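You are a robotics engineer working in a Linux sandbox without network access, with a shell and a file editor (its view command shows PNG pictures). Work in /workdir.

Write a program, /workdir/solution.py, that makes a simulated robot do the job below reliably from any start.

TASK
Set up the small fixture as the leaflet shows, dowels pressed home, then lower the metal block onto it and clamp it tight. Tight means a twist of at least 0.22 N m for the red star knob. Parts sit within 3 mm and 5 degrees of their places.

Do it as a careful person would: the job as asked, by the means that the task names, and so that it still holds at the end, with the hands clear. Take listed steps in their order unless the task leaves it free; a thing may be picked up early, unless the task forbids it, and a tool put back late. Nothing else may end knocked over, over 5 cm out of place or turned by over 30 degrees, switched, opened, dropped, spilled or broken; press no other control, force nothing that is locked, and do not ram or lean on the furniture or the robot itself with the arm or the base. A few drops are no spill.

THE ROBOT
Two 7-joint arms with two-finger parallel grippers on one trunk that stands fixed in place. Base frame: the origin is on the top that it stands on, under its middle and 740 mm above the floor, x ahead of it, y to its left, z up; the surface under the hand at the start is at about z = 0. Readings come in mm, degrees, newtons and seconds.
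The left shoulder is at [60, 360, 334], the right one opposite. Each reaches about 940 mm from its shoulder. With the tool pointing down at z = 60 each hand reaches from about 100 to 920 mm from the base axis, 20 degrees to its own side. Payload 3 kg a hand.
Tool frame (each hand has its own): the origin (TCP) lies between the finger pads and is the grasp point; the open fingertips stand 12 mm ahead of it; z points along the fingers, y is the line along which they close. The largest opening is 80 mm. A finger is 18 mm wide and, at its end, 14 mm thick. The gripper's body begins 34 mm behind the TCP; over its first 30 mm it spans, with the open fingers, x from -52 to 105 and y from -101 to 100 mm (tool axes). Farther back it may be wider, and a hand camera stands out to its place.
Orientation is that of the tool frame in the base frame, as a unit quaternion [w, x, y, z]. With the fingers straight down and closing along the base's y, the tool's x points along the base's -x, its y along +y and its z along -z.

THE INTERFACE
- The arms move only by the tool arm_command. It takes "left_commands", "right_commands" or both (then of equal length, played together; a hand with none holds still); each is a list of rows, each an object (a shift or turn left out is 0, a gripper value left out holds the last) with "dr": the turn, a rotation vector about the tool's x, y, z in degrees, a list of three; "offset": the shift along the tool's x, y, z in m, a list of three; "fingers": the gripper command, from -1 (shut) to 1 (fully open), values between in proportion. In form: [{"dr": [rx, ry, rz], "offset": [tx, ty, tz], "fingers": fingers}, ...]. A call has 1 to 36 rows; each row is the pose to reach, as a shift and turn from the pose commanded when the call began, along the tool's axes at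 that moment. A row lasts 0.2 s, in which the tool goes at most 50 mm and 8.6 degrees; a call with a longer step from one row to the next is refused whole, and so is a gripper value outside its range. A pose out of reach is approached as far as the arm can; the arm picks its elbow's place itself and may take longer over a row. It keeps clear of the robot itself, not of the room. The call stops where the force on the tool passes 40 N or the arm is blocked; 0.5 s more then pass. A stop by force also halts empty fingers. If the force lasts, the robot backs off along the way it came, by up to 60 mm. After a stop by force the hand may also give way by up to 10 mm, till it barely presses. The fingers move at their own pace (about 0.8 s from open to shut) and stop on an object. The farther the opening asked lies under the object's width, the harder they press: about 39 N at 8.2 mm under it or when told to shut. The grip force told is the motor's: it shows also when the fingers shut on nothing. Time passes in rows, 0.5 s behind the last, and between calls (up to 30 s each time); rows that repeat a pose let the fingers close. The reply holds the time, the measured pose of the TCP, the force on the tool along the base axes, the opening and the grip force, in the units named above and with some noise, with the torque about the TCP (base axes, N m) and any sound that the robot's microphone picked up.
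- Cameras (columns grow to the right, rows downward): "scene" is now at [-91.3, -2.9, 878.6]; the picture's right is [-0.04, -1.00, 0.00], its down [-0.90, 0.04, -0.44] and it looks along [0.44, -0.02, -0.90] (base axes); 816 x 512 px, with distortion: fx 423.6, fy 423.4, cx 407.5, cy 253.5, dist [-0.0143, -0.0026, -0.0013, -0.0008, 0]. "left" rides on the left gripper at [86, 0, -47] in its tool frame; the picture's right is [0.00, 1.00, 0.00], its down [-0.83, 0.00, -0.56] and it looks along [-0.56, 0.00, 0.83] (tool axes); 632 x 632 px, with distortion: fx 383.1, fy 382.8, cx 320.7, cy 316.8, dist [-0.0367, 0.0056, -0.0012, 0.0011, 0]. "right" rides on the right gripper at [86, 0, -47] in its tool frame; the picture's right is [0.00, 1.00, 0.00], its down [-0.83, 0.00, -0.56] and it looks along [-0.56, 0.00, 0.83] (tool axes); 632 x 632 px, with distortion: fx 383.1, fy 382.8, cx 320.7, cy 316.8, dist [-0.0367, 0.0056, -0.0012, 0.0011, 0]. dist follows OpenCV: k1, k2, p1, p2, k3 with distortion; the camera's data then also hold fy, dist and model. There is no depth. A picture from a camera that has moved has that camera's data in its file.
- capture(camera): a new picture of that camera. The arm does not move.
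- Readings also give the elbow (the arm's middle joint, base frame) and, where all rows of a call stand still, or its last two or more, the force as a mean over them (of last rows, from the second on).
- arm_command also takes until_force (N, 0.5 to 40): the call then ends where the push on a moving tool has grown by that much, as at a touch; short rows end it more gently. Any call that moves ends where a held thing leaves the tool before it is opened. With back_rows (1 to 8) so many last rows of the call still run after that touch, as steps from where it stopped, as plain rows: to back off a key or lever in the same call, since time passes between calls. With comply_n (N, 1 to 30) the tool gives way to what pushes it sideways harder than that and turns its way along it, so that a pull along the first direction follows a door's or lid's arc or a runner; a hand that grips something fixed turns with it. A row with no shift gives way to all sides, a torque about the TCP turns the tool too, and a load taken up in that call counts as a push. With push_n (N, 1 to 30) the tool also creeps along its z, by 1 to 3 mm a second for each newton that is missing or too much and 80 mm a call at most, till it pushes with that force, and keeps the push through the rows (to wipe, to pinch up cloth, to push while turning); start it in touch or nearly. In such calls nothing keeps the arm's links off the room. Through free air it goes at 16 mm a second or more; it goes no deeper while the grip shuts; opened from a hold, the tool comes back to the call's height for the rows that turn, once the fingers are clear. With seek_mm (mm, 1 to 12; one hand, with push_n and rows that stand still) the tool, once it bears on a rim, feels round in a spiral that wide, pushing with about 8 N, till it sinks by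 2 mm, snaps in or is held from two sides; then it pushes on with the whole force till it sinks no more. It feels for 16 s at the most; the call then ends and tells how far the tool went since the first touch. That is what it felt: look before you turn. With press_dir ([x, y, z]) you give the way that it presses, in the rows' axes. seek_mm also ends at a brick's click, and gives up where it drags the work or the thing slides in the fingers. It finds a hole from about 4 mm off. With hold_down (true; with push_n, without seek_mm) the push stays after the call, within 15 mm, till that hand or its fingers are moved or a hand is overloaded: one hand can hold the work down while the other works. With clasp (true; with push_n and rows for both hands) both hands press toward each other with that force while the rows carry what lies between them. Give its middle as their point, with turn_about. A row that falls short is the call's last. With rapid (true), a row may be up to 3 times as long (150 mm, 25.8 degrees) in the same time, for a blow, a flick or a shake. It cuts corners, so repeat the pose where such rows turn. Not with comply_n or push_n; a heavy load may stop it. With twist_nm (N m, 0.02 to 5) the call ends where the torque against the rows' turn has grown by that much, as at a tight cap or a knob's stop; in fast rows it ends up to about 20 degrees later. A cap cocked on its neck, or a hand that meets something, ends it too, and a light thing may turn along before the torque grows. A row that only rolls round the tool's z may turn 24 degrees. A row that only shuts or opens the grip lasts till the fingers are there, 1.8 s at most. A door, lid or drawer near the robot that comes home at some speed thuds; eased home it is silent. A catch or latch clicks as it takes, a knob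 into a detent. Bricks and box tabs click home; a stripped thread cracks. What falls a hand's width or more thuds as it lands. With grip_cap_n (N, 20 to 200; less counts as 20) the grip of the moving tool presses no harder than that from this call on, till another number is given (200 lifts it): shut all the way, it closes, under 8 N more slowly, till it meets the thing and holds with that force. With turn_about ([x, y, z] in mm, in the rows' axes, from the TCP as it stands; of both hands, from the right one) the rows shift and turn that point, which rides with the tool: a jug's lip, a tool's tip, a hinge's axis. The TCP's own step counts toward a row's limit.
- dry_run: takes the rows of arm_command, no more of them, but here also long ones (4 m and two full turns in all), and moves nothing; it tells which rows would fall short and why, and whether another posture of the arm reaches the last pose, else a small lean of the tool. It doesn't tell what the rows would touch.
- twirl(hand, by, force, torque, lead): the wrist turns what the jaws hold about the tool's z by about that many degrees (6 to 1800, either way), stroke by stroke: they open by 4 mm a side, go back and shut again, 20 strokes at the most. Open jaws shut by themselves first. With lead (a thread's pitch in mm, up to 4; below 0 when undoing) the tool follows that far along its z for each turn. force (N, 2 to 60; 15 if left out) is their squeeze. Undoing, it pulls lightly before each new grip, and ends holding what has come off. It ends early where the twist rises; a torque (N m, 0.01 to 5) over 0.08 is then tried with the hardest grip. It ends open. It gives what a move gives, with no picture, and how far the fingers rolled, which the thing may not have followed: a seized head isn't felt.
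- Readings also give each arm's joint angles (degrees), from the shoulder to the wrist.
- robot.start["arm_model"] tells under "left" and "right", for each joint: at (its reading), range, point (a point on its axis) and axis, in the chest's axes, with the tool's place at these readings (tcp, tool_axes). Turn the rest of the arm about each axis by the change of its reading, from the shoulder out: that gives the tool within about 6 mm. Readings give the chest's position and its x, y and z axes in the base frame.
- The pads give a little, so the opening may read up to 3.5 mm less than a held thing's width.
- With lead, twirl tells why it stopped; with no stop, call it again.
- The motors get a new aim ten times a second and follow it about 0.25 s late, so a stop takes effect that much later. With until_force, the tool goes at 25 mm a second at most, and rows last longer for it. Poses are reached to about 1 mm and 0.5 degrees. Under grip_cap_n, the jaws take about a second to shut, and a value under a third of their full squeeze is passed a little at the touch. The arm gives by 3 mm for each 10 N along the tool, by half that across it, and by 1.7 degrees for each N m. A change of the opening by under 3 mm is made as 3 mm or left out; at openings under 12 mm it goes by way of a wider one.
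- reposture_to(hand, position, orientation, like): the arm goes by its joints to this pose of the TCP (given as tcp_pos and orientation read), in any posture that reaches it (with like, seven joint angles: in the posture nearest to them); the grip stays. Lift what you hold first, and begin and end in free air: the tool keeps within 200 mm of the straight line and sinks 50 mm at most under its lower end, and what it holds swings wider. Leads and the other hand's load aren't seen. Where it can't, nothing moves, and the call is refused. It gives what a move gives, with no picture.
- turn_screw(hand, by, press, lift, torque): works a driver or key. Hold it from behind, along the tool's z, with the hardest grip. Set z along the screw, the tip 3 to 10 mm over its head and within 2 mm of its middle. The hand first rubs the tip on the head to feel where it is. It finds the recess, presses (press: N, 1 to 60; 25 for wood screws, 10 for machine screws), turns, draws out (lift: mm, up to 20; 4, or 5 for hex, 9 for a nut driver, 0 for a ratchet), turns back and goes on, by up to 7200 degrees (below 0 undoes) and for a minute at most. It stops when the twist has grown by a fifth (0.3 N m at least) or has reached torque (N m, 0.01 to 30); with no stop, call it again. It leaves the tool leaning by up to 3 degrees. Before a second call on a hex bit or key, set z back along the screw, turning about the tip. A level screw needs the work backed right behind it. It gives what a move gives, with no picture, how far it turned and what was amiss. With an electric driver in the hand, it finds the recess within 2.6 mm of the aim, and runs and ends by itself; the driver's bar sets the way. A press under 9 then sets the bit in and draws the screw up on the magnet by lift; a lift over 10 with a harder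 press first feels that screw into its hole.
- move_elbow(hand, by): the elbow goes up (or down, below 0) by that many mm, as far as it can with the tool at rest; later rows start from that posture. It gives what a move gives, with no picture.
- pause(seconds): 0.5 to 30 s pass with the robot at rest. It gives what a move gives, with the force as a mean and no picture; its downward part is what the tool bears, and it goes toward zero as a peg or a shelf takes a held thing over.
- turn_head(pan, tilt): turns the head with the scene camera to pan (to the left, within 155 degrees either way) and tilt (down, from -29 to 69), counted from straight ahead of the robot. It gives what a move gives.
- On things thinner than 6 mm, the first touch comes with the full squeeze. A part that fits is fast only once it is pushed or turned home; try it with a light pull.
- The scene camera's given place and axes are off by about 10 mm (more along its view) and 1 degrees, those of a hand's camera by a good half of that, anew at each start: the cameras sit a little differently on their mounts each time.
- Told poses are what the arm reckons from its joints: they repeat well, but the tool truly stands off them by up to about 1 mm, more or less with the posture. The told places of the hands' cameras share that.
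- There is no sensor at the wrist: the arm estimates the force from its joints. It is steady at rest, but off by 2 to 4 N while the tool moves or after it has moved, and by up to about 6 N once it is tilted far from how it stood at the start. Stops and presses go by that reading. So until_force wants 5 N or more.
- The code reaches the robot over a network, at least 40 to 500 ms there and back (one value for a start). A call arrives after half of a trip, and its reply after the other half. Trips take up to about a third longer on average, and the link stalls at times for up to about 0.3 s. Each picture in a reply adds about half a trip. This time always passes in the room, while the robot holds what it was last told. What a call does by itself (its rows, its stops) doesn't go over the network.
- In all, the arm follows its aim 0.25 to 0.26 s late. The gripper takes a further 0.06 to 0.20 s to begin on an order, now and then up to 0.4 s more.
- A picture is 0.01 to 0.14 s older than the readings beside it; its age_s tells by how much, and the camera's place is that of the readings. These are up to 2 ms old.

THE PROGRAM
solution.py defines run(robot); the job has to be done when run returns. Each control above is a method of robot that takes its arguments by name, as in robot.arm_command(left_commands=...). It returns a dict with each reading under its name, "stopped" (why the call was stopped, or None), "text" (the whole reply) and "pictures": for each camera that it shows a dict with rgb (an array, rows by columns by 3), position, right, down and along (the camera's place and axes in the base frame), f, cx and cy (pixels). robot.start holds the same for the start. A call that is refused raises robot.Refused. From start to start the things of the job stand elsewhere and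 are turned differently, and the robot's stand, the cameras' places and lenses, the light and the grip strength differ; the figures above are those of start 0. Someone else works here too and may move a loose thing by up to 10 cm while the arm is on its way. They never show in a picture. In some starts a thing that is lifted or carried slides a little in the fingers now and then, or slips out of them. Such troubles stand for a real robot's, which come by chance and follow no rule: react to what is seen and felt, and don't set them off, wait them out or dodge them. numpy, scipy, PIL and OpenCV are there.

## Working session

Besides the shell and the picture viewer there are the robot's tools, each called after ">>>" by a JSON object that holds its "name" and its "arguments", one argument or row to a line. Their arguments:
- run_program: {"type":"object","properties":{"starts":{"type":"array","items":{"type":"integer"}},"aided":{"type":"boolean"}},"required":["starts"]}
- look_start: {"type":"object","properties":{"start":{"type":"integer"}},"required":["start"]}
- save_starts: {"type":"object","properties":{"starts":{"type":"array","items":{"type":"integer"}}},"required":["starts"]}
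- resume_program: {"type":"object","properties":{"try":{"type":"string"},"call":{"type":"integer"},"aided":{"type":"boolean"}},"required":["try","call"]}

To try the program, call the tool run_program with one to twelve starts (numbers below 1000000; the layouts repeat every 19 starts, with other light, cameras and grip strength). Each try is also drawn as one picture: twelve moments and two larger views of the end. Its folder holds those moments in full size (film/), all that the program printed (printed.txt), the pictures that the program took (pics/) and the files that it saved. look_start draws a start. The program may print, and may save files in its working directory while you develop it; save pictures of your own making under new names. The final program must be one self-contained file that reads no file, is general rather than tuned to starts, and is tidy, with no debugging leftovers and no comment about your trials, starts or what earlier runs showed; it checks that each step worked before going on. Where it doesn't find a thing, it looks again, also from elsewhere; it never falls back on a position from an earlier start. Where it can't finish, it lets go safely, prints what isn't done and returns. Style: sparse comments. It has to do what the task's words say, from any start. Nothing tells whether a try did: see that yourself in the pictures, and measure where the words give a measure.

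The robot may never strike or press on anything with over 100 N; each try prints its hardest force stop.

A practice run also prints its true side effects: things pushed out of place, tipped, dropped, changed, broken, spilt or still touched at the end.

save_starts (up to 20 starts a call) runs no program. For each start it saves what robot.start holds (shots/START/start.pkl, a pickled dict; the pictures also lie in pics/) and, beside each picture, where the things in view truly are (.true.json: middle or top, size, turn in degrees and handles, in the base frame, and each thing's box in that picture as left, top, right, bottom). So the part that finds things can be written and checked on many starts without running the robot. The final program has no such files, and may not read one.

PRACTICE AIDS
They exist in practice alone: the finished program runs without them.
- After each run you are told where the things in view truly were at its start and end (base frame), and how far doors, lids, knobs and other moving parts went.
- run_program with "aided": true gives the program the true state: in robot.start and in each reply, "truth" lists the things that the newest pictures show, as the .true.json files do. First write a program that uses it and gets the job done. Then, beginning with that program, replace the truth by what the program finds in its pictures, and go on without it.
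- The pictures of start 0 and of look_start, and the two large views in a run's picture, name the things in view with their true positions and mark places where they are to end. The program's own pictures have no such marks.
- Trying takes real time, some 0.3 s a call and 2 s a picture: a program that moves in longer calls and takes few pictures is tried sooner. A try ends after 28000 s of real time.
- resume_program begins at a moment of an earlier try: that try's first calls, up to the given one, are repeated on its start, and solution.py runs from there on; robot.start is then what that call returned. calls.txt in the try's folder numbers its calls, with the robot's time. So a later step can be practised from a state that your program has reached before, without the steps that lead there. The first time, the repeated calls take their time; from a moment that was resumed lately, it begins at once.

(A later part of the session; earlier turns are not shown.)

```bash
cd /workdir; cat src/3_*.py src/4_*.py
```

```text
# ---------------------------------------------------------------- finding things

WORK_AREA = (-20, 720, -660, 620)
# The face that a thing turns upward: its middle's x, its height, its size in x and y, and the search's cell.
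FACES = {"fixture": (31.5, 10, 153, 196, 4), "leaflet": (14, 8, 28, 420, 4), "block": (0, 58, 53, 101, 3),
         "holder": (0, 15, 46, 111, 3), "plate": (0, 18, 56, 158, 3), "strap": (0, 12, 98, 24, 2.5),
         "knob": (0, 20, 34, 34, 2), "thick": (0, 9, 26, 15, 2), "thin": (0, 7, 26, 11, 2)}

RIVALS = {"block": "holder", "holder": "block"}


def around(T, radius):
    return T[0, 3] - radius, T[0, 3] + radius, T[1, 3] - radius, T[1, 3] + radius


def refit(view, name, T, boxes=(), slack=4):
    """Fits a thing that lies on the table and is known to about `slack` mm."""
    reach = np.clip(slack * view.focal[0] / norm(T[:3, 3] - view.eye), 2, 14)
    spread = [2 * slack, 2 * slack, 0.2, 0.05, 0.05, 0.01 if name == "knob" else 8 if name in DOWELS else 3]
    return fit([view], alone(name), T, spread, boxes, np.geomspace(reach, 1.5, 5))


def refit_along(view, name, T, boxes):
    """Fits a thing whose long sides are surer than its ends."""
    best = T, fits = refit(view, name, T, boxes)
    if fits < 0.75 and name in ("plate", "block", "strap"):
        long = np.eye(3)[SHAPES[name].half.argmax()]
        best = max((refit(view, name, T @ pose(long * by), boxes) for by in (-27, -18, -9, 9, 18, 27)), key=lambda pair: pair[1])
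    return best if best[1] > fits + 0.15 else (T, fits)


class Finder:
    """Looks for things that lie on the mat in one view."""

    def __init__(self, view):
        self.view, self.boxes = view, []
        red, green, blue = np.moveaxis(np.log(view.image + 6), 2, 0)
        self.green, self.greenness = green, green - (red + blue) / 2
        mat = np.median(self.greenness[self.greenness > np.percentile(self.greenness, 97) - 0.13])
        self.red = ramp(red - green, 0.2, 0.5)
        self.yellow = ramp(green - blue, 0.4, 0.6) * ramp(red - green, -0.15, -0.05)
        self.foreign = np.maximum(ramp(mat - self.greenness, 0.05, 0.15), np.maximum(self.red, self.yellow))
        self.free = np.ones_like(self.foreign)
        self.explain(view.cover)

    def explain(self, boxes):
        """Takes what is known out of the search."""
        self.boxes += boxes
        for B, half in boxes:
            points = apply(B, corners(half + 1.5))
            if ((points - self.view.eye) @ self.view.pose[:3, 2]).min() > 5:
                cv2.fillConvexPoly(self.free, cv2.convexHull(self.view.project(points).round().astype(np.int32)), 0)

    def read(self, cue, T, points):
        return self.view.sample(self.view.project(apply(T, np.array(points, ndmin=3))), cue)

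    def mat_end(self):
        """How far ahead the mat reaches."""
        x, y = np.mgrid[450:830:3, -600:601:10]
        covered = self.read(self.foreign, np.eye(4), np.dstack([x, y, 0 * x])).mean(1)
        return x[(covered > 0.88).argmax(), 0]

    def candidates(self, name, area):
        """Places where the thing's upper face stands out from the mat, best first, with their scores."""
        middle, height, length, width, cell = FACES[name]
        radius = np.hypot(length, width) / 2
        n = int(radius / cell) + 5
        x, y = np.mgrid[area[0] - n * cell:area[1] + n * cell:cell, area[2] - n * cell:area[3] + n * cell:cell]
        uv, uv_floor = (self.view.project(np.dstack([x, y, np.full(x.shape, z)])) for z in (height, 0))
        free = self.view.sample(uv, self.free) * self.view.contains(uv, 1)
        cue = self.view.sample(uv, np.maximum(self.red, self.yellow) if name == "knob" else self.foreign)
        inner = (cue - 0.5) * free
        outer = (cue * self.view.sample(uv_floor, self.foreign) - 0.5) * free
        u, v = np.mgrid[-n:n + 1, -n:n + 1] * cell
        best, yaws = np.zeros(x.shape), np.zeros(x.shape)
        step = min(15, np.degrees(2.5 * cell / radius))
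        for yaw in {"leaflet": np.arange(-40, 40, step), "knob": [0]}.get(name, np.arange(0, 180, step)):
            c, s = np.cos(np.radians(yaw)), np.sin(np.radians(yaw))
            along, across = u * c + v * s, v * c - u * s
            out = np.maximum(np.abs(along) - length / 2, np.abs(across) - width / 2)
            face = ramp(out, cell / 2, -cell / 2) * (out > -12)
            rim = ramp(out, 0.5, 0.5 + cell) * (out < 4 * cell) * (along < length / 2 if name == "leaflet" else 1)
            score = (cv2.filter2D(inner, -1, face / face.sum(), borderType=cv2.BORDER_CONSTANT)
                     - cv2.filter2D(outer, -1, rim / rim.sum(), borderType=cv2.BORDER_CONSTANT))
            yaws[score > best] = yaw
            best = np.maximum(best, score)
        x, y, best, yaws = (a[n:-n, n:-n] for a in (x, y, best, yaws))
        found = []
        while len(found) < 3 and best.max() > 0.58:
            k = np.unravel_index(best.argmax(), best.shape)
            found.append((best[k], x[k], y[k], yaws[k]))
            best[np.hypot(x - x[k], y - y[k]) < radius + 3] = 0
        return [(score, lying(name, x, y, yaw + turn) @ pose((-middle, 0, 0)))
                for score, x, y, yaw in found for turn in ((0, 180) if name in ("fixture", "plate", "strap") else (0,))]

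    def graded(self, name, area):
        """Fitted poses for a thing, best first, with grades from 0 to 2."""
        found = []
        for score, T in self.candidates(name, area):
            if name != "fixture" or self.read(self.yellow, T, np.linspace((-34, -30, 10), (-34, 30, 10), 12)).mean() > 0.15:
                T, fits = refit_along(self.view, name, T, self.boxes)
                found.append((T, score + fits))
        return sorted(found, key=lambda pair: -pair[1])

    def find(self, name, area=WORK_AREA):
        """The pose of a thing, or None. Either dowel passes for the other."""
        for T, grade in self.graded(name, area):
            rivals = self.graded(RIVALS[name], around(T, 45)) if name in RIVALS else []
            if grade > max([1.1] + [other for _, other in rivals]):
                return T
        return None

    def dowel_name(self, T):
        """Tells the dowels apart, from close by, by the band that does not mirror the mat."""
        along, across = np.mgrid[-7:7.1, -13:13.1:0.5]
        profile = self.read(self.greenness, raised(T, 1), np.dstack([0 * along, across, along])).mean(0)
        band = np.maximum(np.median(np.r_[profile[:5], profile[-5:]]) - profile, 0)
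        return "thick" if band.sum() / 2 > 12.2 * np.sort(band)[-5:].mean() else "thin"

    def facing_front(self, T):
        """The block's pose, turned so that the face with the small holes looks along -x."""
        side = np.sign(apply(inv(T), self.view.eye)[0])
        disc = circle(0, 0, 0, 1)[:, [2, 0, 1]]
        inside, outside = (np.median(self.read(self.green, T, [disc * r + (28 * side, y, z) for z, y, _ in FRONT_HOLES]), 1)
                           for r in (1.5, 6.5))
        has_holes = np.median(outside - inside) > 0.25
        return T if has_holes == (side < 0) else T @ pose(yaw=180)

    def on_lobe(self, T):
        """The knob's pose, turned so that a lobe points along x."""
        ring = circle(0, 0, 9, 17, 60)[:, :3]
        wave = self.read(self.red, T, ring)[0] @ np.exp(5j * np.arctan2(ring[:, 1], ring[:, 0]))
        return T @ pose(yaw=np.degrees(np.angle(wave)) / 5)


def changes(before, after, known, boxes):
    """Where two pictures from one place differ, outside the known boxes: points on the table or boxes, with their sizes."""
    change = np.log(after.image + 10) - np.log(before.image + 10)
    change = cv2.GaussianBlur(norm(change - np.median(change, (0, 1)), axis=2), (0, 0), 0.8)
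    finder = Finder(after)
    finder.explain([(B, half + 8) for B, half in known])
    mask = (change * finder.free > max(0.17, 7 * np.median(change))).astype(np.uint8)
    _, _, stats, middles = cv2.connectedComponentsWithStats(cv2.morphologyEx(mask, cv2.MORPH_CLOSE, np.ones((5, 5))))
    for area, middle in zip(stats[1:, cv2.CC_STAT_AREA], middles[1:]):
        ray = after.pose[:3, :3] @ np.r_[(middle - after.centre) / after.focal, 1]
        points = after.eye + ray * (np.arange(10, 160, 4)[:, None] - after.eye[2]) / ray[2]
        point = points[hidden(after.eye, points, boxes, 0).argmin()]
        if area > 5 and WORK_AREA[0] < point[0] < WORK_AREA[1] and WORK_AREA[2] < point[1] < WORK_AREA[3]:
            yield point, np.sqrt(area) * norm(point - after.eye) / after.focal[0]


def attitudes(name, leaning):
    """Turns of a part that differ in outline: flat on one of its sides, or leaning."""
    if name in ROUND:
        tilts = (20, 45, 70) if leaning else (0, 90)
        tilts, spins = (tilts, [0]) if name in DOWELS else ([*tilts, *(180 - t for t in tilts if t < 90)], (0, 24, 48))
        return [pose(yaw=yaw, pitch=tilt) @ pose(yaw=spin) for tilt in tilts for yaw in range(0, 360 if tilt % 180 else 1, 15)
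                for spin in spins]
    long = FACE_FRAMES["+z"] if name == "strap" else pose(yaw=90)
    leans = itertools.product(range(0, 91, 10), range(0, 180, 20)) if leaning else ((0, 0), (0, 90), (90, 0))
    return [pose(yaw=yaw, pitch=pitch, roll=roll) @ long for pitch, roll in leans
            for yaw in np.arange(0, 360 if pitch % 90 else 180, 8 / max(0.7, np.cos(np.radians(pitch))))]


class Hunt:
    """Looks for a fallen part in any attitude, in several views of one place."""

    CELL, CELLS = 4, (100, 100, 60)

    def __init__(self, views, name, centre, things):
        self.views, self.name, self.boxes, self.shape = views, name, boxes_of(things), SHAPES[whole(name)]
        self.origin = np.r_[centre[:2] - self.CELL * self.CELLS[0] / 2, 0]
        self.fields = [self.edge_field(view) for view in views]
        grid = self.origin + self.CELL * np.indices(self.CELLS).reshape(3, -1).T
        self.columns = grid[(grid[:, 2] == 0) & (norm(grid[:, :2] - centre[:2], axis=1) < 18 + 0.5 * self.shape.half.max())]
        self.possible = np.ones(len(grid), bool)
        for view in views:
            finder, uv = Finder(view), view.project(grid)
            cue = cv2.dilate(np.maximum(finder.red, finder.yellow) if name == "knob" else finder.foreign, np.ones((9, 9)))
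            empty = self.possible & view.contains(uv) & (view.sample(uv.reshape(self.CELLS[0], -1, 2), cue).ravel() < 0.4)
            self.possible[empty] = hidden(view.eye, grid[empty], [*self.boxes, *view.cover], 3)
        self.possible = self.possible.reshape(self.CELLS)
        self.floors = [self.floor(self.boxes), self.floor(boxes_of({"fixture": things["fixture"]})[:1]), np.zeros(self.CELLS[:2])]

    def cells(self, points):
        return tuple(np.moveaxis(np.clip(np.round((points - self.origin) / self.CELL), 0, np.array(self.CELLS) - 1).astype(int), -1, 0))

    def floor(self, boxes):
        """The height of what stands in each cell."""
        points, heights = skin(boxes, self.CELL - 1), np.zeros(self.CELLS[:2])
        np.maximum.at(heights, self.cells(points)[:2], points[:, 2])
        return heights

    @staticmethod
    def edge_field(view):
        """The edges' doubled directions, spread over some pixels."""
        gradient = cv2.Sobel(view.image, -1, 1, 0) / 8 + 1j * cv2.Sobel(view.image, -1, 0, 1) / 8
        field = (gradient ** 2).sum(2) / ((np.abs(gradient) ** 2).sum(2) + 20)
        return cv2.GaussianBlur(np.dstack([field.real, field.imag]).astype(np.float32), (0, 0), 2.5)

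    def places(self, R):
        """Where the part could rest, turned so, without showing against the bare mat."""
        hull = apply(R, self.shape.hull)
        core = hull[::len(hull) // 20] * (1 - 3 / norm(hull, axis=1).max())
        body = apply(R, skin(solid(self.shape.half - 3), 9)) if len(hull) == 24 else core
        under = self.cells(self.columns[:, None] + body)[:2]
        heights = [(floor[under] - body[:, 2]).max(1) + body[:, 2].min() - hull[:, 2].min() for floor in self.floors]
        found = np.unique(np.vstack([self.columns + Z * z[:, None] for z in heights]), axis=0)
        return found[self.possible[self.cells(found[:, None] + core)].mean(1) > (0.85 if self.name == "knob" else 0.5)]

    def best_place(self, R):
        places = self.places(R)
        if not len(places):
            return 0, R
        scores, middle = np.zeros(len(places)), shifted(R, np.median(places, 0))
        for view, field in zip(self.views, self.fields):
            edges = own_edges(view, self.shape, middle)
            edges = edges[::len(edges) // 40 + 1]
            if not len(edges):
                continue
            along = view.project(apply(middle, edges[:, :3] + edges[:, 3:])) - view.project(apply(middle, edges[:, :3]))
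            angle = 2 * np.arctan2(along[:, 0], -along[:, 1])
            uv = view.project(places[:, None] + apply(R, edges[:, :3]))
            scores += ((view.sample(uv, field) * np.c_[np.cos(angle), np.sin(angle)]).sum(2) * view.contains(uv)).mean(1)
        return scores.max(), shifted(R, places[scores.argmax()])

    def fitted(self, T, level=False, reaches=(9, 6, 4, 2.5, 1.5)):
        """A pose moved onto the edges, the share of them that fit, and by how many those outnumber the others."""
        members, free = alone(whole(self.name)), 0.03 if level else 8
        T, share = fit(self.views, members, T, [8, 8, free, free, free, 8], self.boxes, reaches)
        T = raised(T, max(0, -apply(T, self.shape.hull)[:, 2].min()))
        seen = sum(len(visible_edges(view, members, T, self.boxes)) for view in self.views)
        unseen = sum(len(own_edges(view, self.shape, T)) for view in self.views) - seen
        return T, (share * seen + 0.3 * unseen) / max(1, seen + unseen), (share - 0.35) * seen

    def is_propped(self, T):
        return distance(apply(T, self.shape.points), self.boxes) < 4

    def can_rest(self, T):
        """Only the knob leans without a support."""
        return self.name == "knob" or np.abs(T[2, :3]).max() > 0.99 or self.name in DOWELS and abs(T[2, 2]) < 0.15 or self.is_propped(T)

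    def laid_flat(self, T):
        side = np.abs(T[2, :3]).argmax()
        turn = np.degrees(np.cross(T[:3, side] * np.sign(T[2, side]), Z))
        return twist((*T[:2, 3], self.shape.half[side], *turn)) @ shifted(T, -T[:3, 3])

    def best(self, seeds, leaning):
        ranked = sorted((self.best_place(R) for R in attitudes(self.name, leaning)), key=lambda pair: -pair[0])
        found = [self.fitted(T) for T in seeds]
        found += [self.fitted(T, self.name in DOWELS and not leaning) for score, T in ranked[:30] if score > 0]
        best = max((one for one in found if self.can_rest(one[0])), key=lambda one: one[1], default=(None, 0))
        if best[1] and self.name not in ROUND:
            level = not self.is_propped(best[0])
            T = self.fitted(self.laid_flat(best[0]), True)[0] if level else best[0]
            turns = itertools.product((0, 180), range(0, 360, 90 if self.name == "block" else 180))
            best = max((self.fitted(T @ pose(yaw=yaw, pitch=pitch), level, (3, 2, 1.5)) for yaw, pitch in turns), key=lambda one: one[2])
        return best[:2]

    def find(self, seeds):
        """The part's likeliest pose, and the share of its edges that fit."""
        flat = self.best(seeds, False)
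        leaning = self.best([], True) if flat[1] < 0.72 else flat
        return leaning if leaning[1] > flat[1] + 0.07 else flat
# ---------------------------------------------------------------- arms

CAMERA = pose((86, 0, -47), pitch=-34.2) @ pose(yaw=90)
ROBOT_BOXES = ([post(0, 0, 50, 0, 92), box(-100, 84, -28, 28, 88, 112), box(-50, 18, -18, 18, 112, 400)]
               + [b for y in (360, -360) for b in (box(-100, 80, y - 98, y + 98, 0, 20), post(60, y, 68, 0, 110),
                                                   post(60, y, 58, 110, 240), post(60, y, 90, 240, 420))])


class Chain:
    """The joints of one arm, for many postures at once."""

    def __init__(self, model, chest):
        self.points = np.array(model["point"]) + chest
        self.axes = np.array(model["axis"]) / norm(model["axis"], axis=1)[:, None]
        self.at = np.array(model["at"])
        self.low, self.high = np.array(model["range"]).T
        self.tip = pose(np.array(model["tcp"]) + chest)
        self.tip[:3, :3] = Rotation.from_matrix(np.array(model["tool_axes"]).T).as_matrix()
        self.shoulder = self.points[1]
        self.hand = np.sign(self.axes[0, 2])

    def forward(self, q):
        """The tool's poses, and the joints' points and axes."""
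        R, t = np.tile(np.eye(3), (len(q), 1, 1)), np.zeros((len(q), 3))
        points, axes = [], []
        for j in range(7):
            points.append(R @ self.points[j] + t)
            axes.append(R @ self.axes[j])
            R = R @ Rotation.from_rotvec(np.outer(q[:, j] - self.at[j], self.axes[j]), degrees=True).as_matrix()
            t = points[-1] - R @ self.points[j]
        poses = np.tile(np.eye(4), (len(q), 1, 1))
        poses[:, :3, :3], poses[:, :3, 3] = R, t
        return poses @ self.tip, np.stack(points, 1), np.stack(axes, 1)

    def polar(self, T, wrist=None):
        """A tool pose around the shoulder: radius, bearing, and the heading as far as the wrist is or can be wound."""
        x, y = T[:2, 3] - self.shoulder[:2]
        bearing = np.degrees(np.arctan2(y, x))
        middle = bearing - self.hand * ((self.low[6] + self.high[6]) / 2 if wrist is None else wrist)
        return np.array([np.hypot(x, y), bearing, middle + wrap(heading(T) - middle)])

    def solve(self, poses):
        """Plain elbow-up postures for the poses, and their play: how far from a joint's end or a straight wrist (-1: none)."""
        poses = np.array(poses)
        _, bearing, yaw = np.array([self.polar(T) for T in poses]).T
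        q = np.tile([0.0, 10, 0, 120, 0, 60, 0], (len(poses), 1))
        q[:, 0], q[:, 6] = self.hand * bearing, self.hand * (bearing - yaw)
        # The robot swings its elbow out when it reaches inward.
        swing = 40 * ramp(q[:, 0], -25, 15)
        for _ in range(30):
            reached, points, axes = self.forward(q)
            turn = Rotation.from_matrix(poses[:, :3, :3] @ reached[:, :3, :3].transpose(0, 2, 1)).as_rotvec()
            error = np.c_[(poses - reached)[:, :3, 3] / 300, turn]
            J = np.concatenate([np.cross(axes, reached[:, None, :3, 3] - points) / 300, axes], 2).transpose(0, 2, 1)
            ease = np.radians(0.3 * (np.clip(q, self.low + 25, self.high - 25) - q))
            ease[:, 2] += np.radians(0.15 * (swing - q[:, 2]))
            pull = np.linalg.solve(J @ J.transpose(0, 2, 1) + 2e-4 * np.eye(6), error[..., None] - J @ ease[..., None])
            step = np.degrees((J.transpose(0, 2, 1) @ pull)[..., 0] + ease)
            q = np.clip(q + step / np.maximum(1, np.abs(step).max(1, keepdims=True) / 20), self.low, self.high)
        play = np.c_[q - self.low, self.high - q, np.maximum(q[:, 5] - 5, 3)].min(1)
        return q, np.where(norm(error, axis=1) < 0.01, play, -1), points

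    def sweep(self, a, b, wrist, blend):
        """Poses on the straight way from a to b, bent where it comes too near to the robot's own posts.

        The lean of a fades out, and that of b comes in, over the share `blend` of the way.
        """
        start, end = self.polar(a, wrist), self.polar(b)
        spin, length = end[2] - start[2], norm(b[:3, 3] - a[:3, 3])
        leans = [untwist(inv(tool(T[:3, 3], heading(T))) @ T) for T in (a, b)]
        own, path = self.shoulder[:2], []
        for t in np.linspace(0, 1, int(max(length / 30, abs(spin) / 12, norm(leans[1] - leans[0]) / 8, 15 * (1 - blend))) + 2):
            lean = leans[0] * ramp(t, blend, 0) + leans[1] * ramp(t, 1 - blend, 1)
            T = tool(a[:3, 3] + (b - a)[:3, 3] * t, start[2] + spin * t) @ twist(lean)
            bends = [(own, min(430, start[0] + (end[0] - start[0]) * t))]
            bends += [(centre, min(radius, norm(a[:2, 3] - centre) + 2 * length * t, norm(b[:2, 3] - centre) + 2 * length * (1 - t)))
                      for centre, radius in ((own, 330), (own * (1, -1), 330), (np.zeros(2), 230))]
            for centre, radius in bends:
                T[:2, 3] += (T[:2, 3] - centre) * max(0, radius / norm(T[:2, 3] - centre) - 1)
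            path.append(T)
        return path


class Arm:
    """One arm: its latest readings, its camera's mount, and what it holds."""

    def __init__(self, robot, side):
        self.robot, self.side = robot, side
        self.chain = Chain(robot.start["arm_model"][side], np.array(robot.start["chest position"]))
        self.outward = np.sign(self.chain.shoulder[1])
        self.home = tool(apply(pose((*self.chain.shoulder[:2], 400), 35 * self.outward), (450, 0, 0)), 0)
        self.mount, self.fixture = np.eye(4), None
        self.held, self.grip, self.gripped = None, None, 0
        self.tried = []
        self.read(robot.start)

    def read(self, reply):
        w, x, y, z = reply[self.side + "_orientation"]
        self.pose = pose(reply[self.side + "_tcp_pos"])
        self.pose[:3, :3] = Rotation.from_quat([x, y, z, w]).as_matrix()
        self.force = np.array(reply[self.side + "_contact_force"])
        self.moment = np.array(reply[self.side + "_moment"])
        self.opening = reply[self.side + "_gripper_width"]
        self.joints = np.array(reply[self.side + "_joint angles"])
        self.stopped, self.text = reply["stopped"], reply["text"]

    def rows(self, poses):
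        rows, turn = [], np.zeros(3)
        for T in poses:
            v = untwist(inv(self.pose) @ T)
            long_way = v[3:] * (1 - 360 / (norm(v[3:]) + 1e-9))
            turn = long_way if norm(v[3:]) > 1 and norm(long_way - turn) < norm(v[3:] - turn) else v[3:]
            rows.append({"offset": (v[:3] / 1000).tolist(), "dr": turn.tolist()})
        return rows

    def command(self, rows, **options):
        self.read(self.robot.arm_command(**{self.side + "_commands": rows}, **options))

    def follow(self, path, step=30, turn=7.5, settle=1, **options):
        """Runs through the poses in rows of at most `step` mm. Tells whether nothing stopped it."""
        poses, last = [], self.pose
        for T in path:
            v = untwist(inv(last) @ T)
            n = int(max(norm(v[:3]) / step, norm(v[3:]) / turn)) + 1
            poses += [last @ twist(v * k / n) for k in range(1, n + 1)]
            last = T
        poses += poses[-1:] * settle
        while poses:
            count = 1
            while count < min(36, len(poses)) and norm(untwist(inv(self.pose) @ poses[count])[3:]) < 150:
                count += 1
            self.command(self.rows(poses[:count]), **options)
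            gap = untwist(inv(self.pose) @ poses[count - 1])
            if self.stopped or norm(gap[:3]) > 12 or norm(gap[3:]) > 5:
                return False
            poses = poses[count:]
        return True

    def can_follow(self, *paths):
        """Asks the robot whether it can run through the paths, one after the other."""
        each = 36 // len(paths)
        poses = [path[round(k)] for path in paths for k in np.linspace(len(path) - 1, 0, min(each, len(path)))[::-1]]
        try:
            return "fall short" not in self.robot.dry_run(**{self.side + "_commands": self.rows(poses)})["text"]
        except self.robot.Refused:
            return False

    def holds(self):
        return bool(self.held) and self.opening > self.gripped - 4

    def load(self):
        return placed(self.grip, SHAPES[self.held].boxes) if self.held else []

    def set_opening(self, opening):
        if abs(opening - self.opening) > 1:
            self.command([{"fingers": float(np.clip(opening / 40 - 1, -1, 1))}] * 2)

    def cover(self):
        return placed(self.pose, PALM[:1] + finger_boxes(self.opening))

    def joint_points(self):
        return self.chain.forward(self.joints[None])[1][0]

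    def body(self):
        """Rough boxes around the arm's links."""
        joints = [*self.joint_points()[1::2], self.pose[:3, 3]]
        return [post(x, y, 65, z - 65, z + 65) for a, b in zip(joints, joints[1:]) for x, y, z in np.linspace(a, b, 6)]

    def view(self):
        return View(self.robot.capture(camera=self.side)["pictures"][self.side], self.mount, self.cover())

    def raise_elbow(self):
        """Raises an elbow that has swung far aside."""
        if self.chain.solve([self.pose])[2][0, 3, 2] - self.joint_points()[3, 2] > 40:
            with contextlib.suppress(self.robot.Refused):
                self.read(self.robot.move_elbow(hand=self.side, by=400))

    def off_plain(self, goal):
        return self.chain.solve([goal])[0][0] - self.joints

    def postures_to(self, goal, step):
        """The joints' way to the plain posture at the goal. The arm keeps the TCP near the straight line while the wrist turns."""
        off = self.off_plain(goal)
        t = np.linspace(0, 1, int(np.abs(off).max() / 20) + 2)[1:, None]
        q, line = self.joints + off * t, self.pose[:3, 3] + (goal - self.pose)[:3, 3] * t ** 0.5
        for _ in range(5 if np.abs(off[:3]).max() < 70 else 0):
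            reached, points, axes = self.chain.forward(q)
            J = np.cross(axes, reached[:, None, :3, 3] - points)[:, :4]
            pull = np.linalg.solve(J.transpose(0, 2, 1) @ J + 3e4 * np.eye(3), (line - reached[:, :3, 3])[..., None])
            q[:, :4] += np.degrees(J @ pull)[..., 0]
        q = np.clip([self.joints, *q], self.chain.low, self.chain.high)
        return np.vstack([np.linspace(a, b, int(np.abs(b - a).max() / step) + 2)[1:] for a, b in zip(q, q[1:])])

    def unwind(self, goal):
        """Goes by the joints to the plain posture at the goal, in steps so small that the hand's way is known. Tells whether it could."""
        postures = self.postures_to(goal, 30)
        for q, T in zip(postures, [*self.chain.forward(postures)[0][:-1], goal]):
            x, y, z, w = Rotation.from_matrix(T[:3, :3]).as_quat().tolist()
            try:
                self.read(self.robot.reposture_to(hand=self.side, position=T[:3, 3].tolist(), orientation=[w, x, y, z], like=q.tolist()))
            except self.robot.Refused:
                return False
            if self.stopped:
                raise Trouble(f"the {self.side} arm was stopped on its way")
        return True
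```

```bash
cd /workdir; cat src/5_*.py
```

```text
# ---------------------------------------------------------------- planning

WIDTHS = {"plate": 56, "block": 56, "strap": 24, "knob": 38, "thin": 12, "thick": 16}
HAND_CORNERS = np.vstack([apply(B, corners(half)) for B, half in PALM])
ROBOT_POINTS = skin(ROBOT_BOXES, 20)
JAW_SLACK = 16
DOWEL_START = 7.5
FLAT = pose(pitch=-90)
ROUGH_PITCHES = (-45, -35, -27, -22, -12, 0, 20, 35, 45, 50)
BODIES = {name: SHAPES[whole(name)].hull for name in WIDTHS}
BODIES["knob"] = np.vstack([BODIES["knob"], turned((-11.5, 8.5))])


def tip_depth(pitch):
    """How far the pads' lowest corner lies under the TCP."""
    return 12 * np.cos(np.radians(pitch)) + 9 * abs(np.sin(np.radians(pitch)))


def grasps(name):
    """Tool poses in the frame of a part with which it can be fitted: pose, width and cost."""
    floor, width = 1.5 - SHAPES[name].half[0 if name in DOWELS else 2], WIDTHS[name]
    if name in ("plate", "block"):
        for side, pitch, off in itertools.product((1, -1), (0, 15, 30, 40), (0, 12, 18, 24, 30, 38)):
            z = floor + tip_depth(pitch) if name == "plate" else 17
            yield tool((0, -side * off, z), -90 * side, pitch), width, off / 8 + pitch / 40
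    elif name == "strap":
        for yaw, pitch, x in itertools.product((0, 180), (0, 20, -12), (0, -10, -20)):
            yield tool((x, 0, floor + tip_depth(pitch)), yaw, pitch), width, abs(x) / 15 + abs(pitch) / 15 + (yaw == 0) / 2
    elif name == "knob":
        yield tool((0, 0, 4), 0), width, 0
    else:
        # A leaning hand leaves the dowel's -z end free and can stand it upright.
        for pitch in (45, 35, -22):
            at = (tip_depth(90 - abs(pitch)) + DOWEL_START - 12.5, 0, floor + tip_depth(pitch))
            yield FLAT @ tool(at, 180 * (pitch < 0), pitch), width, abs(pitch - 45) / 60


def rough_grasps(name):
    """Tool poses with which a part can be moved about on the table."""
    if name in DOWELS:
        for yaw, skew, pitch in itertools.product((0, 90), (0, 15, -15, 25, -25), (0, 12, 25, 45, 60, -22)):
            at = (0, 0, 1.5 - SHAPES[name].half[0] + tip_depth(pitch))
            width = 28 if yaw else WIDTHS[name] + 8 * bool(skew)
            yield FLAT @ tool(at, yaw + skew, pitch), width, yaw / 45 + (skew / 20) ** 2 + max(pitch / 40, -pitch / 12)
    elif name == "knob":
        for pitch in (0, 20, 35, 50, -20):
            yield tool((0, 0, 6), 0, pitch), WIDTHS[name], max(pitch / 30, -pitch / 12)
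    else:
        yield from grasps(name)
    if name == "strap":
        for yaw, pitch, x in itertools.product((0, 180), (0, 20, 40, 55), (0, -20, 20, -34, 34)):
            yield tool((x, 0, tip_depth(pitch) - 4.5), yaw, pitch), WIDTHS[name], abs(x) / 15 + pitch / 15
        for yaw, skew, pitch, x in itertools.product((0, 180), (25, -25, 40, -40), (0, 20, 40), (0, -18, 18)):
            width = round(WIDTHS[name] + 0.6 * abs(skew))
            yield tool((x, 0, tip_depth(pitch) - 4.5), yaw + skew, pitch), width, abs(x) / 15 + pitch / 15 + abs(skew) / 10


def squared(name, grasp):
    """A grasp as it is once the closing jaws have turned the strap square to them."""
    skew = wrap(heading(grasp), 180) if name == "strap" and abs(grasp[2, 1]) < 0.5 else 0
    return moved(grasp, grasp[:2, 3], -skew)


def hand_fits(T, opening, points):
    """Whether the hand at T stays off the table, and its fingers off the points."""
    fingers = placed(T, finger_boxes(opening) + finger_boxes(opening + JAW_SLACK))
    return (apply(T, HAND_CORNERS)[:, 2].min() > 4 and min(apply(B, corners(half))[:, 2].min() for B, half in fingers) > 1
            and distance(points, fingers) > 1)


def any_grasps(name, T, points):
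    """Tool poses in the frame of a part that lies anyhow, among the points: pose, width and cost."""
    half, up = SHAPES[name].half, T[2, :3]
    if name in ROUND:
        axes = [np.cross(Z, up)] if abs(up[2]) < 0.95 else [pose(yaw=yaw)[:3, 0] for yaw in range(0, 180, 30)]
    else:
        axes = [axis for axis in (X, Y, Z) if half @ axis < 32 and abs(up @ axis) < 0.75]
    pad = np.array(list(itertools.product(range(-8, 9, 2), [0], range(-7, 12, 2))))
    # The pads touch a round part only near its axis.
    low, high, full = ((-4, -4, -4 if name == "knob" else -10), (4, 4, 10), 0.35) if name in ROUND else (-half, half, 1)
    for y, pitch in itertools.product([axis * side / norm(axis) for axis in axes for side in (1, -1)], ROUGH_PITCHES):
        width, first = 2 * (half[0] if name in ROUND else half @ np.abs(y)), Z if abs(y[2]) < 0.5 else X
        down, grasp, found = y * (up @ y) - up, np.eye(4), []
        grasp[:3, :3] = np.array([np.cross(y, down / norm(down)), y, down / norm(down)]).T @ pose(pitch=pitch)[:3, :3]
        steps = [np.outer(np.linspace(-1, 1, 13) * (np.abs(way) @ half + 3), way) for way in (first, np.cross(y, first))]
        for at in (steps[0][:, None] + steps[1]).reshape(-1, 3):
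            touch = apply(shifted(grasp, at), pad)
            overlap = ((touch > low) & (touch < high)).all(1).mean() / full
            if overlap > (0.55 if name in ROUND else 0.35):
                found.append((norm(at) / 15 + 4 * (1 - overlap), shifted(grasp, at)))
        for cost, G in sorted(found, key=lambda pair: pair[0]):
            if distance(SHAPES[name].points, placed(G, PALM)) > 3 and hand_fits(T @ G, width, points):
                yield G, width, cost + abs(pitch) / 40


def turnings(name, T, points):
    """Grasps of a fallen part, each with an attitude in which it can then be set down; the most helpful first."""
    half, found = SHAPES[name].half, {}
    for grasp, width, cost in any_grasps(name, T, points):
        y = grasp[:3, 1]
        first = Z if abs(y[2]) < 0.5 else X
        for up, short in itertools.product((first, -first, np.cross(y, first), np.cross(first, y)), (0, 7, -7, 14, -14)):
            tipping = np.degrees(np.arctan2(np.abs(np.cross(y, up)) @ half, np.abs(up) @ half))
            key, rest = (*grasp[:3, :3].round(2).flat, *up.round(2)), np.eye(4)
            rest[:3, :3] = pose(pitch=short)[:3, :3] @ np.array([np.cross(y, up), y, up])
            rest[2, 3] = -apply(rest, BODIES[name])[:, 2].min()
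            tilt = angle_between((rest @ grasp)[:3, 2], -Z)
            total = cost + 20 * turns_left(name, up) + abs(short) / 4 + tilt / 40
            if abs(short) < tipping / 2 and tilt < 60 and total < found.get(key, [np.inf])[0] and hand_fits(rest @ grasp, width, []):
                found[key] = total, grasp, width, rest
    return [option[1:] for option in sorted(found.values(), key=lambda option: option[0])]


def presses(name, T):
    """Poses of the shut hand on top of a part."""
    half, top = SHAPES[name].half, apply(T, BODIES[name])[:, 2].max()
    spots = [T[:3, 3] + T[:3, half.argmax()] * half.max() * share for share in (0, 0.3, -0.3, 0.6, -0.6)]
    return [tool((*spot[:2], top + tip_depth(pitch)), heading(T) + yaw, pitch)
            for spot in spots for pitch in (0, 15, 35, 55) for yaw in range(0, 360, 30)]


def alike(name, T):
    """The poses in which a lying part looks the same."""
    turns = {"knob": range(0, 360, 36), "thin": (0, 180), "thick": (0, 180)}.get(name, (0,))
    return [moved(T, T[:2, 3], turn) for turn in (turns if lies_right(name, T) else (0,))]


def moved(T, to, turn=0):
    return pose((*to, 0), turn) @ pose((*-T[:2, 3], 0)) @ T


def seats(name):
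    """The poses in the fixture in which a part may be let go."""
    if name in DOWELS:
        return [pose((*SEATS[name][:2, 3], PALLET_TOP + 14 - DOWEL_START), yaw) for yaw in range(0, 360, 15)]
    if name == "knob":
        return [SEATS[name] @ pose(yaw=yaw) for yaw in range(0, 360, 30)]
    return [SEATS[name]]


def looking(target, yaw, pitch, span):
    """The tool pose that aims the hand's camera at a point."""
    camera = tool((0, 0, 0), yaw, pitch) @ CAMERA
    return tool(target - camera[:3, 2] * span - camera[:3, 3], yaw, pitch)


def near(points, centre, radius):
    return points[norm(points - centre, axis=1) < radius]


def links(joints):
    """Points along the forearm and wrist."""
    return np.vstack([np.linspace(joints[3], joints[5], 8), joints[6]])


class Room:
    """What stands around one arm, as boxes and as points."""

    def __init__(self, arm, things, extra, mat_end):
        self.arm, self.chain = arm, arm.chain
        # A wall may stand right behind the mat.
        self.back = max(mat_end - 28, (things["leaflet"] @ LEAFLET_BOARD)[0, 3] + 110 if "leaflet" in things else 620)
        self.boxes = boxes_of(things)
        self.goods = np.vstack([apply(T, SHAPES[name].points) for name, T in things.items()] + [skin(extra, 20)])
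        self.points = np.vstack([self.goods, ROBOT_POINTS])

    def gap(self, T, opening, load=(), trust=0):
        """The least distance from a hand with its load to anything; the table does not count for the fingers."""
        boxes = placed(T, [*PALM, *load]) + placed(raised(T, 7), finger_boxes(opening))
        outline = apply(T, np.vstack([HAND_CORNERS, *(apply(B, corners(half)) for B, half in load)]))
        goods, robot = (distance(near(points, apply(T, (0, 0, -90)), 240), boxes) for points in (self.goods, ROBOT_POINTS))
        return min(goods, robot + trust, outline[:, 2].min(), self.back - outline[:, 0].max(), 60)

    def arm_is_clear(self, joints, radius=66):
        points = links(joints)
        return min(points[:, 2].min(), distance(points, self.boxes), self.back - points[:, 0].max()) > radius

    def strain(self, poses, opening, lifts=(0, 30, 60), least=4, swing=False):
        """A cost for each pose with its way up: high where it is tight or hard to reach, infinite if impossible."""
        costs, places = np.full(len(poses), np.inf), np.array(poses)[:, :3, 3]
        _, play, joints = self.chain.solve([raised(T, lift) for lift in (lifts[0], lifts[-1]) for T in poses])
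        play = play.reshape(2, -1).min(0)
        own, other = (norm(places[:, :2] - self.chain.shoulder[:2] * (1, side), axis=1) for side in (1, -1))
        # By swinging its elbow, the arm gets nearer to its foot than in a plain posture.
        play = np.maximum(play, 3 * (swing & (own < 330) & (places[:, 2] < 100)))
        across = np.abs(places[:, 1] - self.chain.shoulder[1])
        for k in np.flatnonzero(play > 2):
            if self.arm_is_clear(joints[k]) and self.gap(poses[k], opening) >= least:
                gap = min(self.gap(raised(poses[k], lift), opening) for lift in lifts)
                if gap >= least:
                    costs[k] = 4 * least / gap + 25 / min(play[k], 40) + max(0, across[k] - 480) / 60 + 6 * ramp(other[k], 310, 220)
        for T in self.arm.tried:
            costs += 1.5 * (np.abs((poses - T) * (60, 60, 60, 1)).max((1, 2)) < 10)
        return costs

    def route(self, a, b, opening, load=()):
        """A way from a to b that rises no higher than it must. A load stays low where it can."""
        # A hand that would pass through a straight wrist turns upright instead.
        sweeps = (self.chain.sweep(a, b, self.arm.joints[6] if a is self.arm.pose else None, blend) for blend in (1, 0.3))
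        path = max(sweeps, key=lambda path: np.minimum(self.chain.solve(path)[0][:, 5], 12).mean())
        margins = [min(20, self.gap(raised(T, 300), opening, load, 16)) for T in path]
        heights = np.array([T[2, 3] for T in path])
        if load:
            heights[1:-1] = heights.min()
        for _ in range(22):
            heights = np.minimum(np.maximum.accumulate(heights), np.maximum.accumulate(heights[::-1])[::-1])
            path = [raised(T, z - T[2, 3]) for T, z in zip(path, heights)]
            _, play, joints = self.chain.solve(path)
            tight = [T[2, 3] < 440 and (self.gap(T, opening, load, 16) < margins[k] or play[k] > 0 and not self.arm_is_clear(joints[k]))
                     for k, T in enumerate(path)]
            if not any(tight):
                break
            heights += 20 * np.array(tight)
        return [raised(T, heights[max(0, k - 1):k + 2].max() - T[2, 3]) for k, T in enumerate(path)] + [b]

    def routes(self, goal, opening, load=()):
        """The direct way from where the arm is, then ways round, then ways that begin with a level step aside."""
        start = self.arm.pose
        yield self.route(start, goal, opening, load)
        asides = [shifted(start, pose(yaw=yaw)[:3, 0] * 100 + 30 * Z) for yaw in (0, 45, -45, 90, -90)]
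        for via in [*asides, tool((380, 60 * self.arm.outward, 320), 0), self.arm.home]:
            if self.gap(via, opening, load) > 15 and self.chain.solve([via])[1][0] > 5:
                yield self.route(start, via, opening, load) + self.route(via, goal, opening, load)
        least = min(15, self.gap(start, opening, load, 16) - 2)
        for length, yaw in itertools.product((70, 140), (0, 45, -45, 90, -90)):
            level = [shifted(start, pose(yaw=yaw)[:3, 0] * length * t) for t in np.linspace(0.2, 1, 5)]
            if all(self.gap(T, opening, load, 16) > least for T in level):
                yield level + self.route(level[-1], goal, opening, load)

    def escapes(self, opening, load=()):
        """Poses that the arm can reach by its joints, in a plain posture, without touching anything."""
        start = self.arm.pose
        least = min(15, self.gap(start, opening, load, 16) - 2)
        upright = tool(start[:3, 3], heading(start))
        for goal in [raised(T, lift) for lift in (0, 60, 130, 200) for T in (start, upright)] + [self.arm.home]:
            poses, joints, _ = self.chain.forward(self.arm.postures_to(goal, 4))
            if (self.chain.solve([goal])[1][0] > 5 and all(self.arm_is_clear(points, 60) for points in joints)
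                    and all(self.gap(T, opening, load, 16) > least for T in poses)):
                yield goal
```

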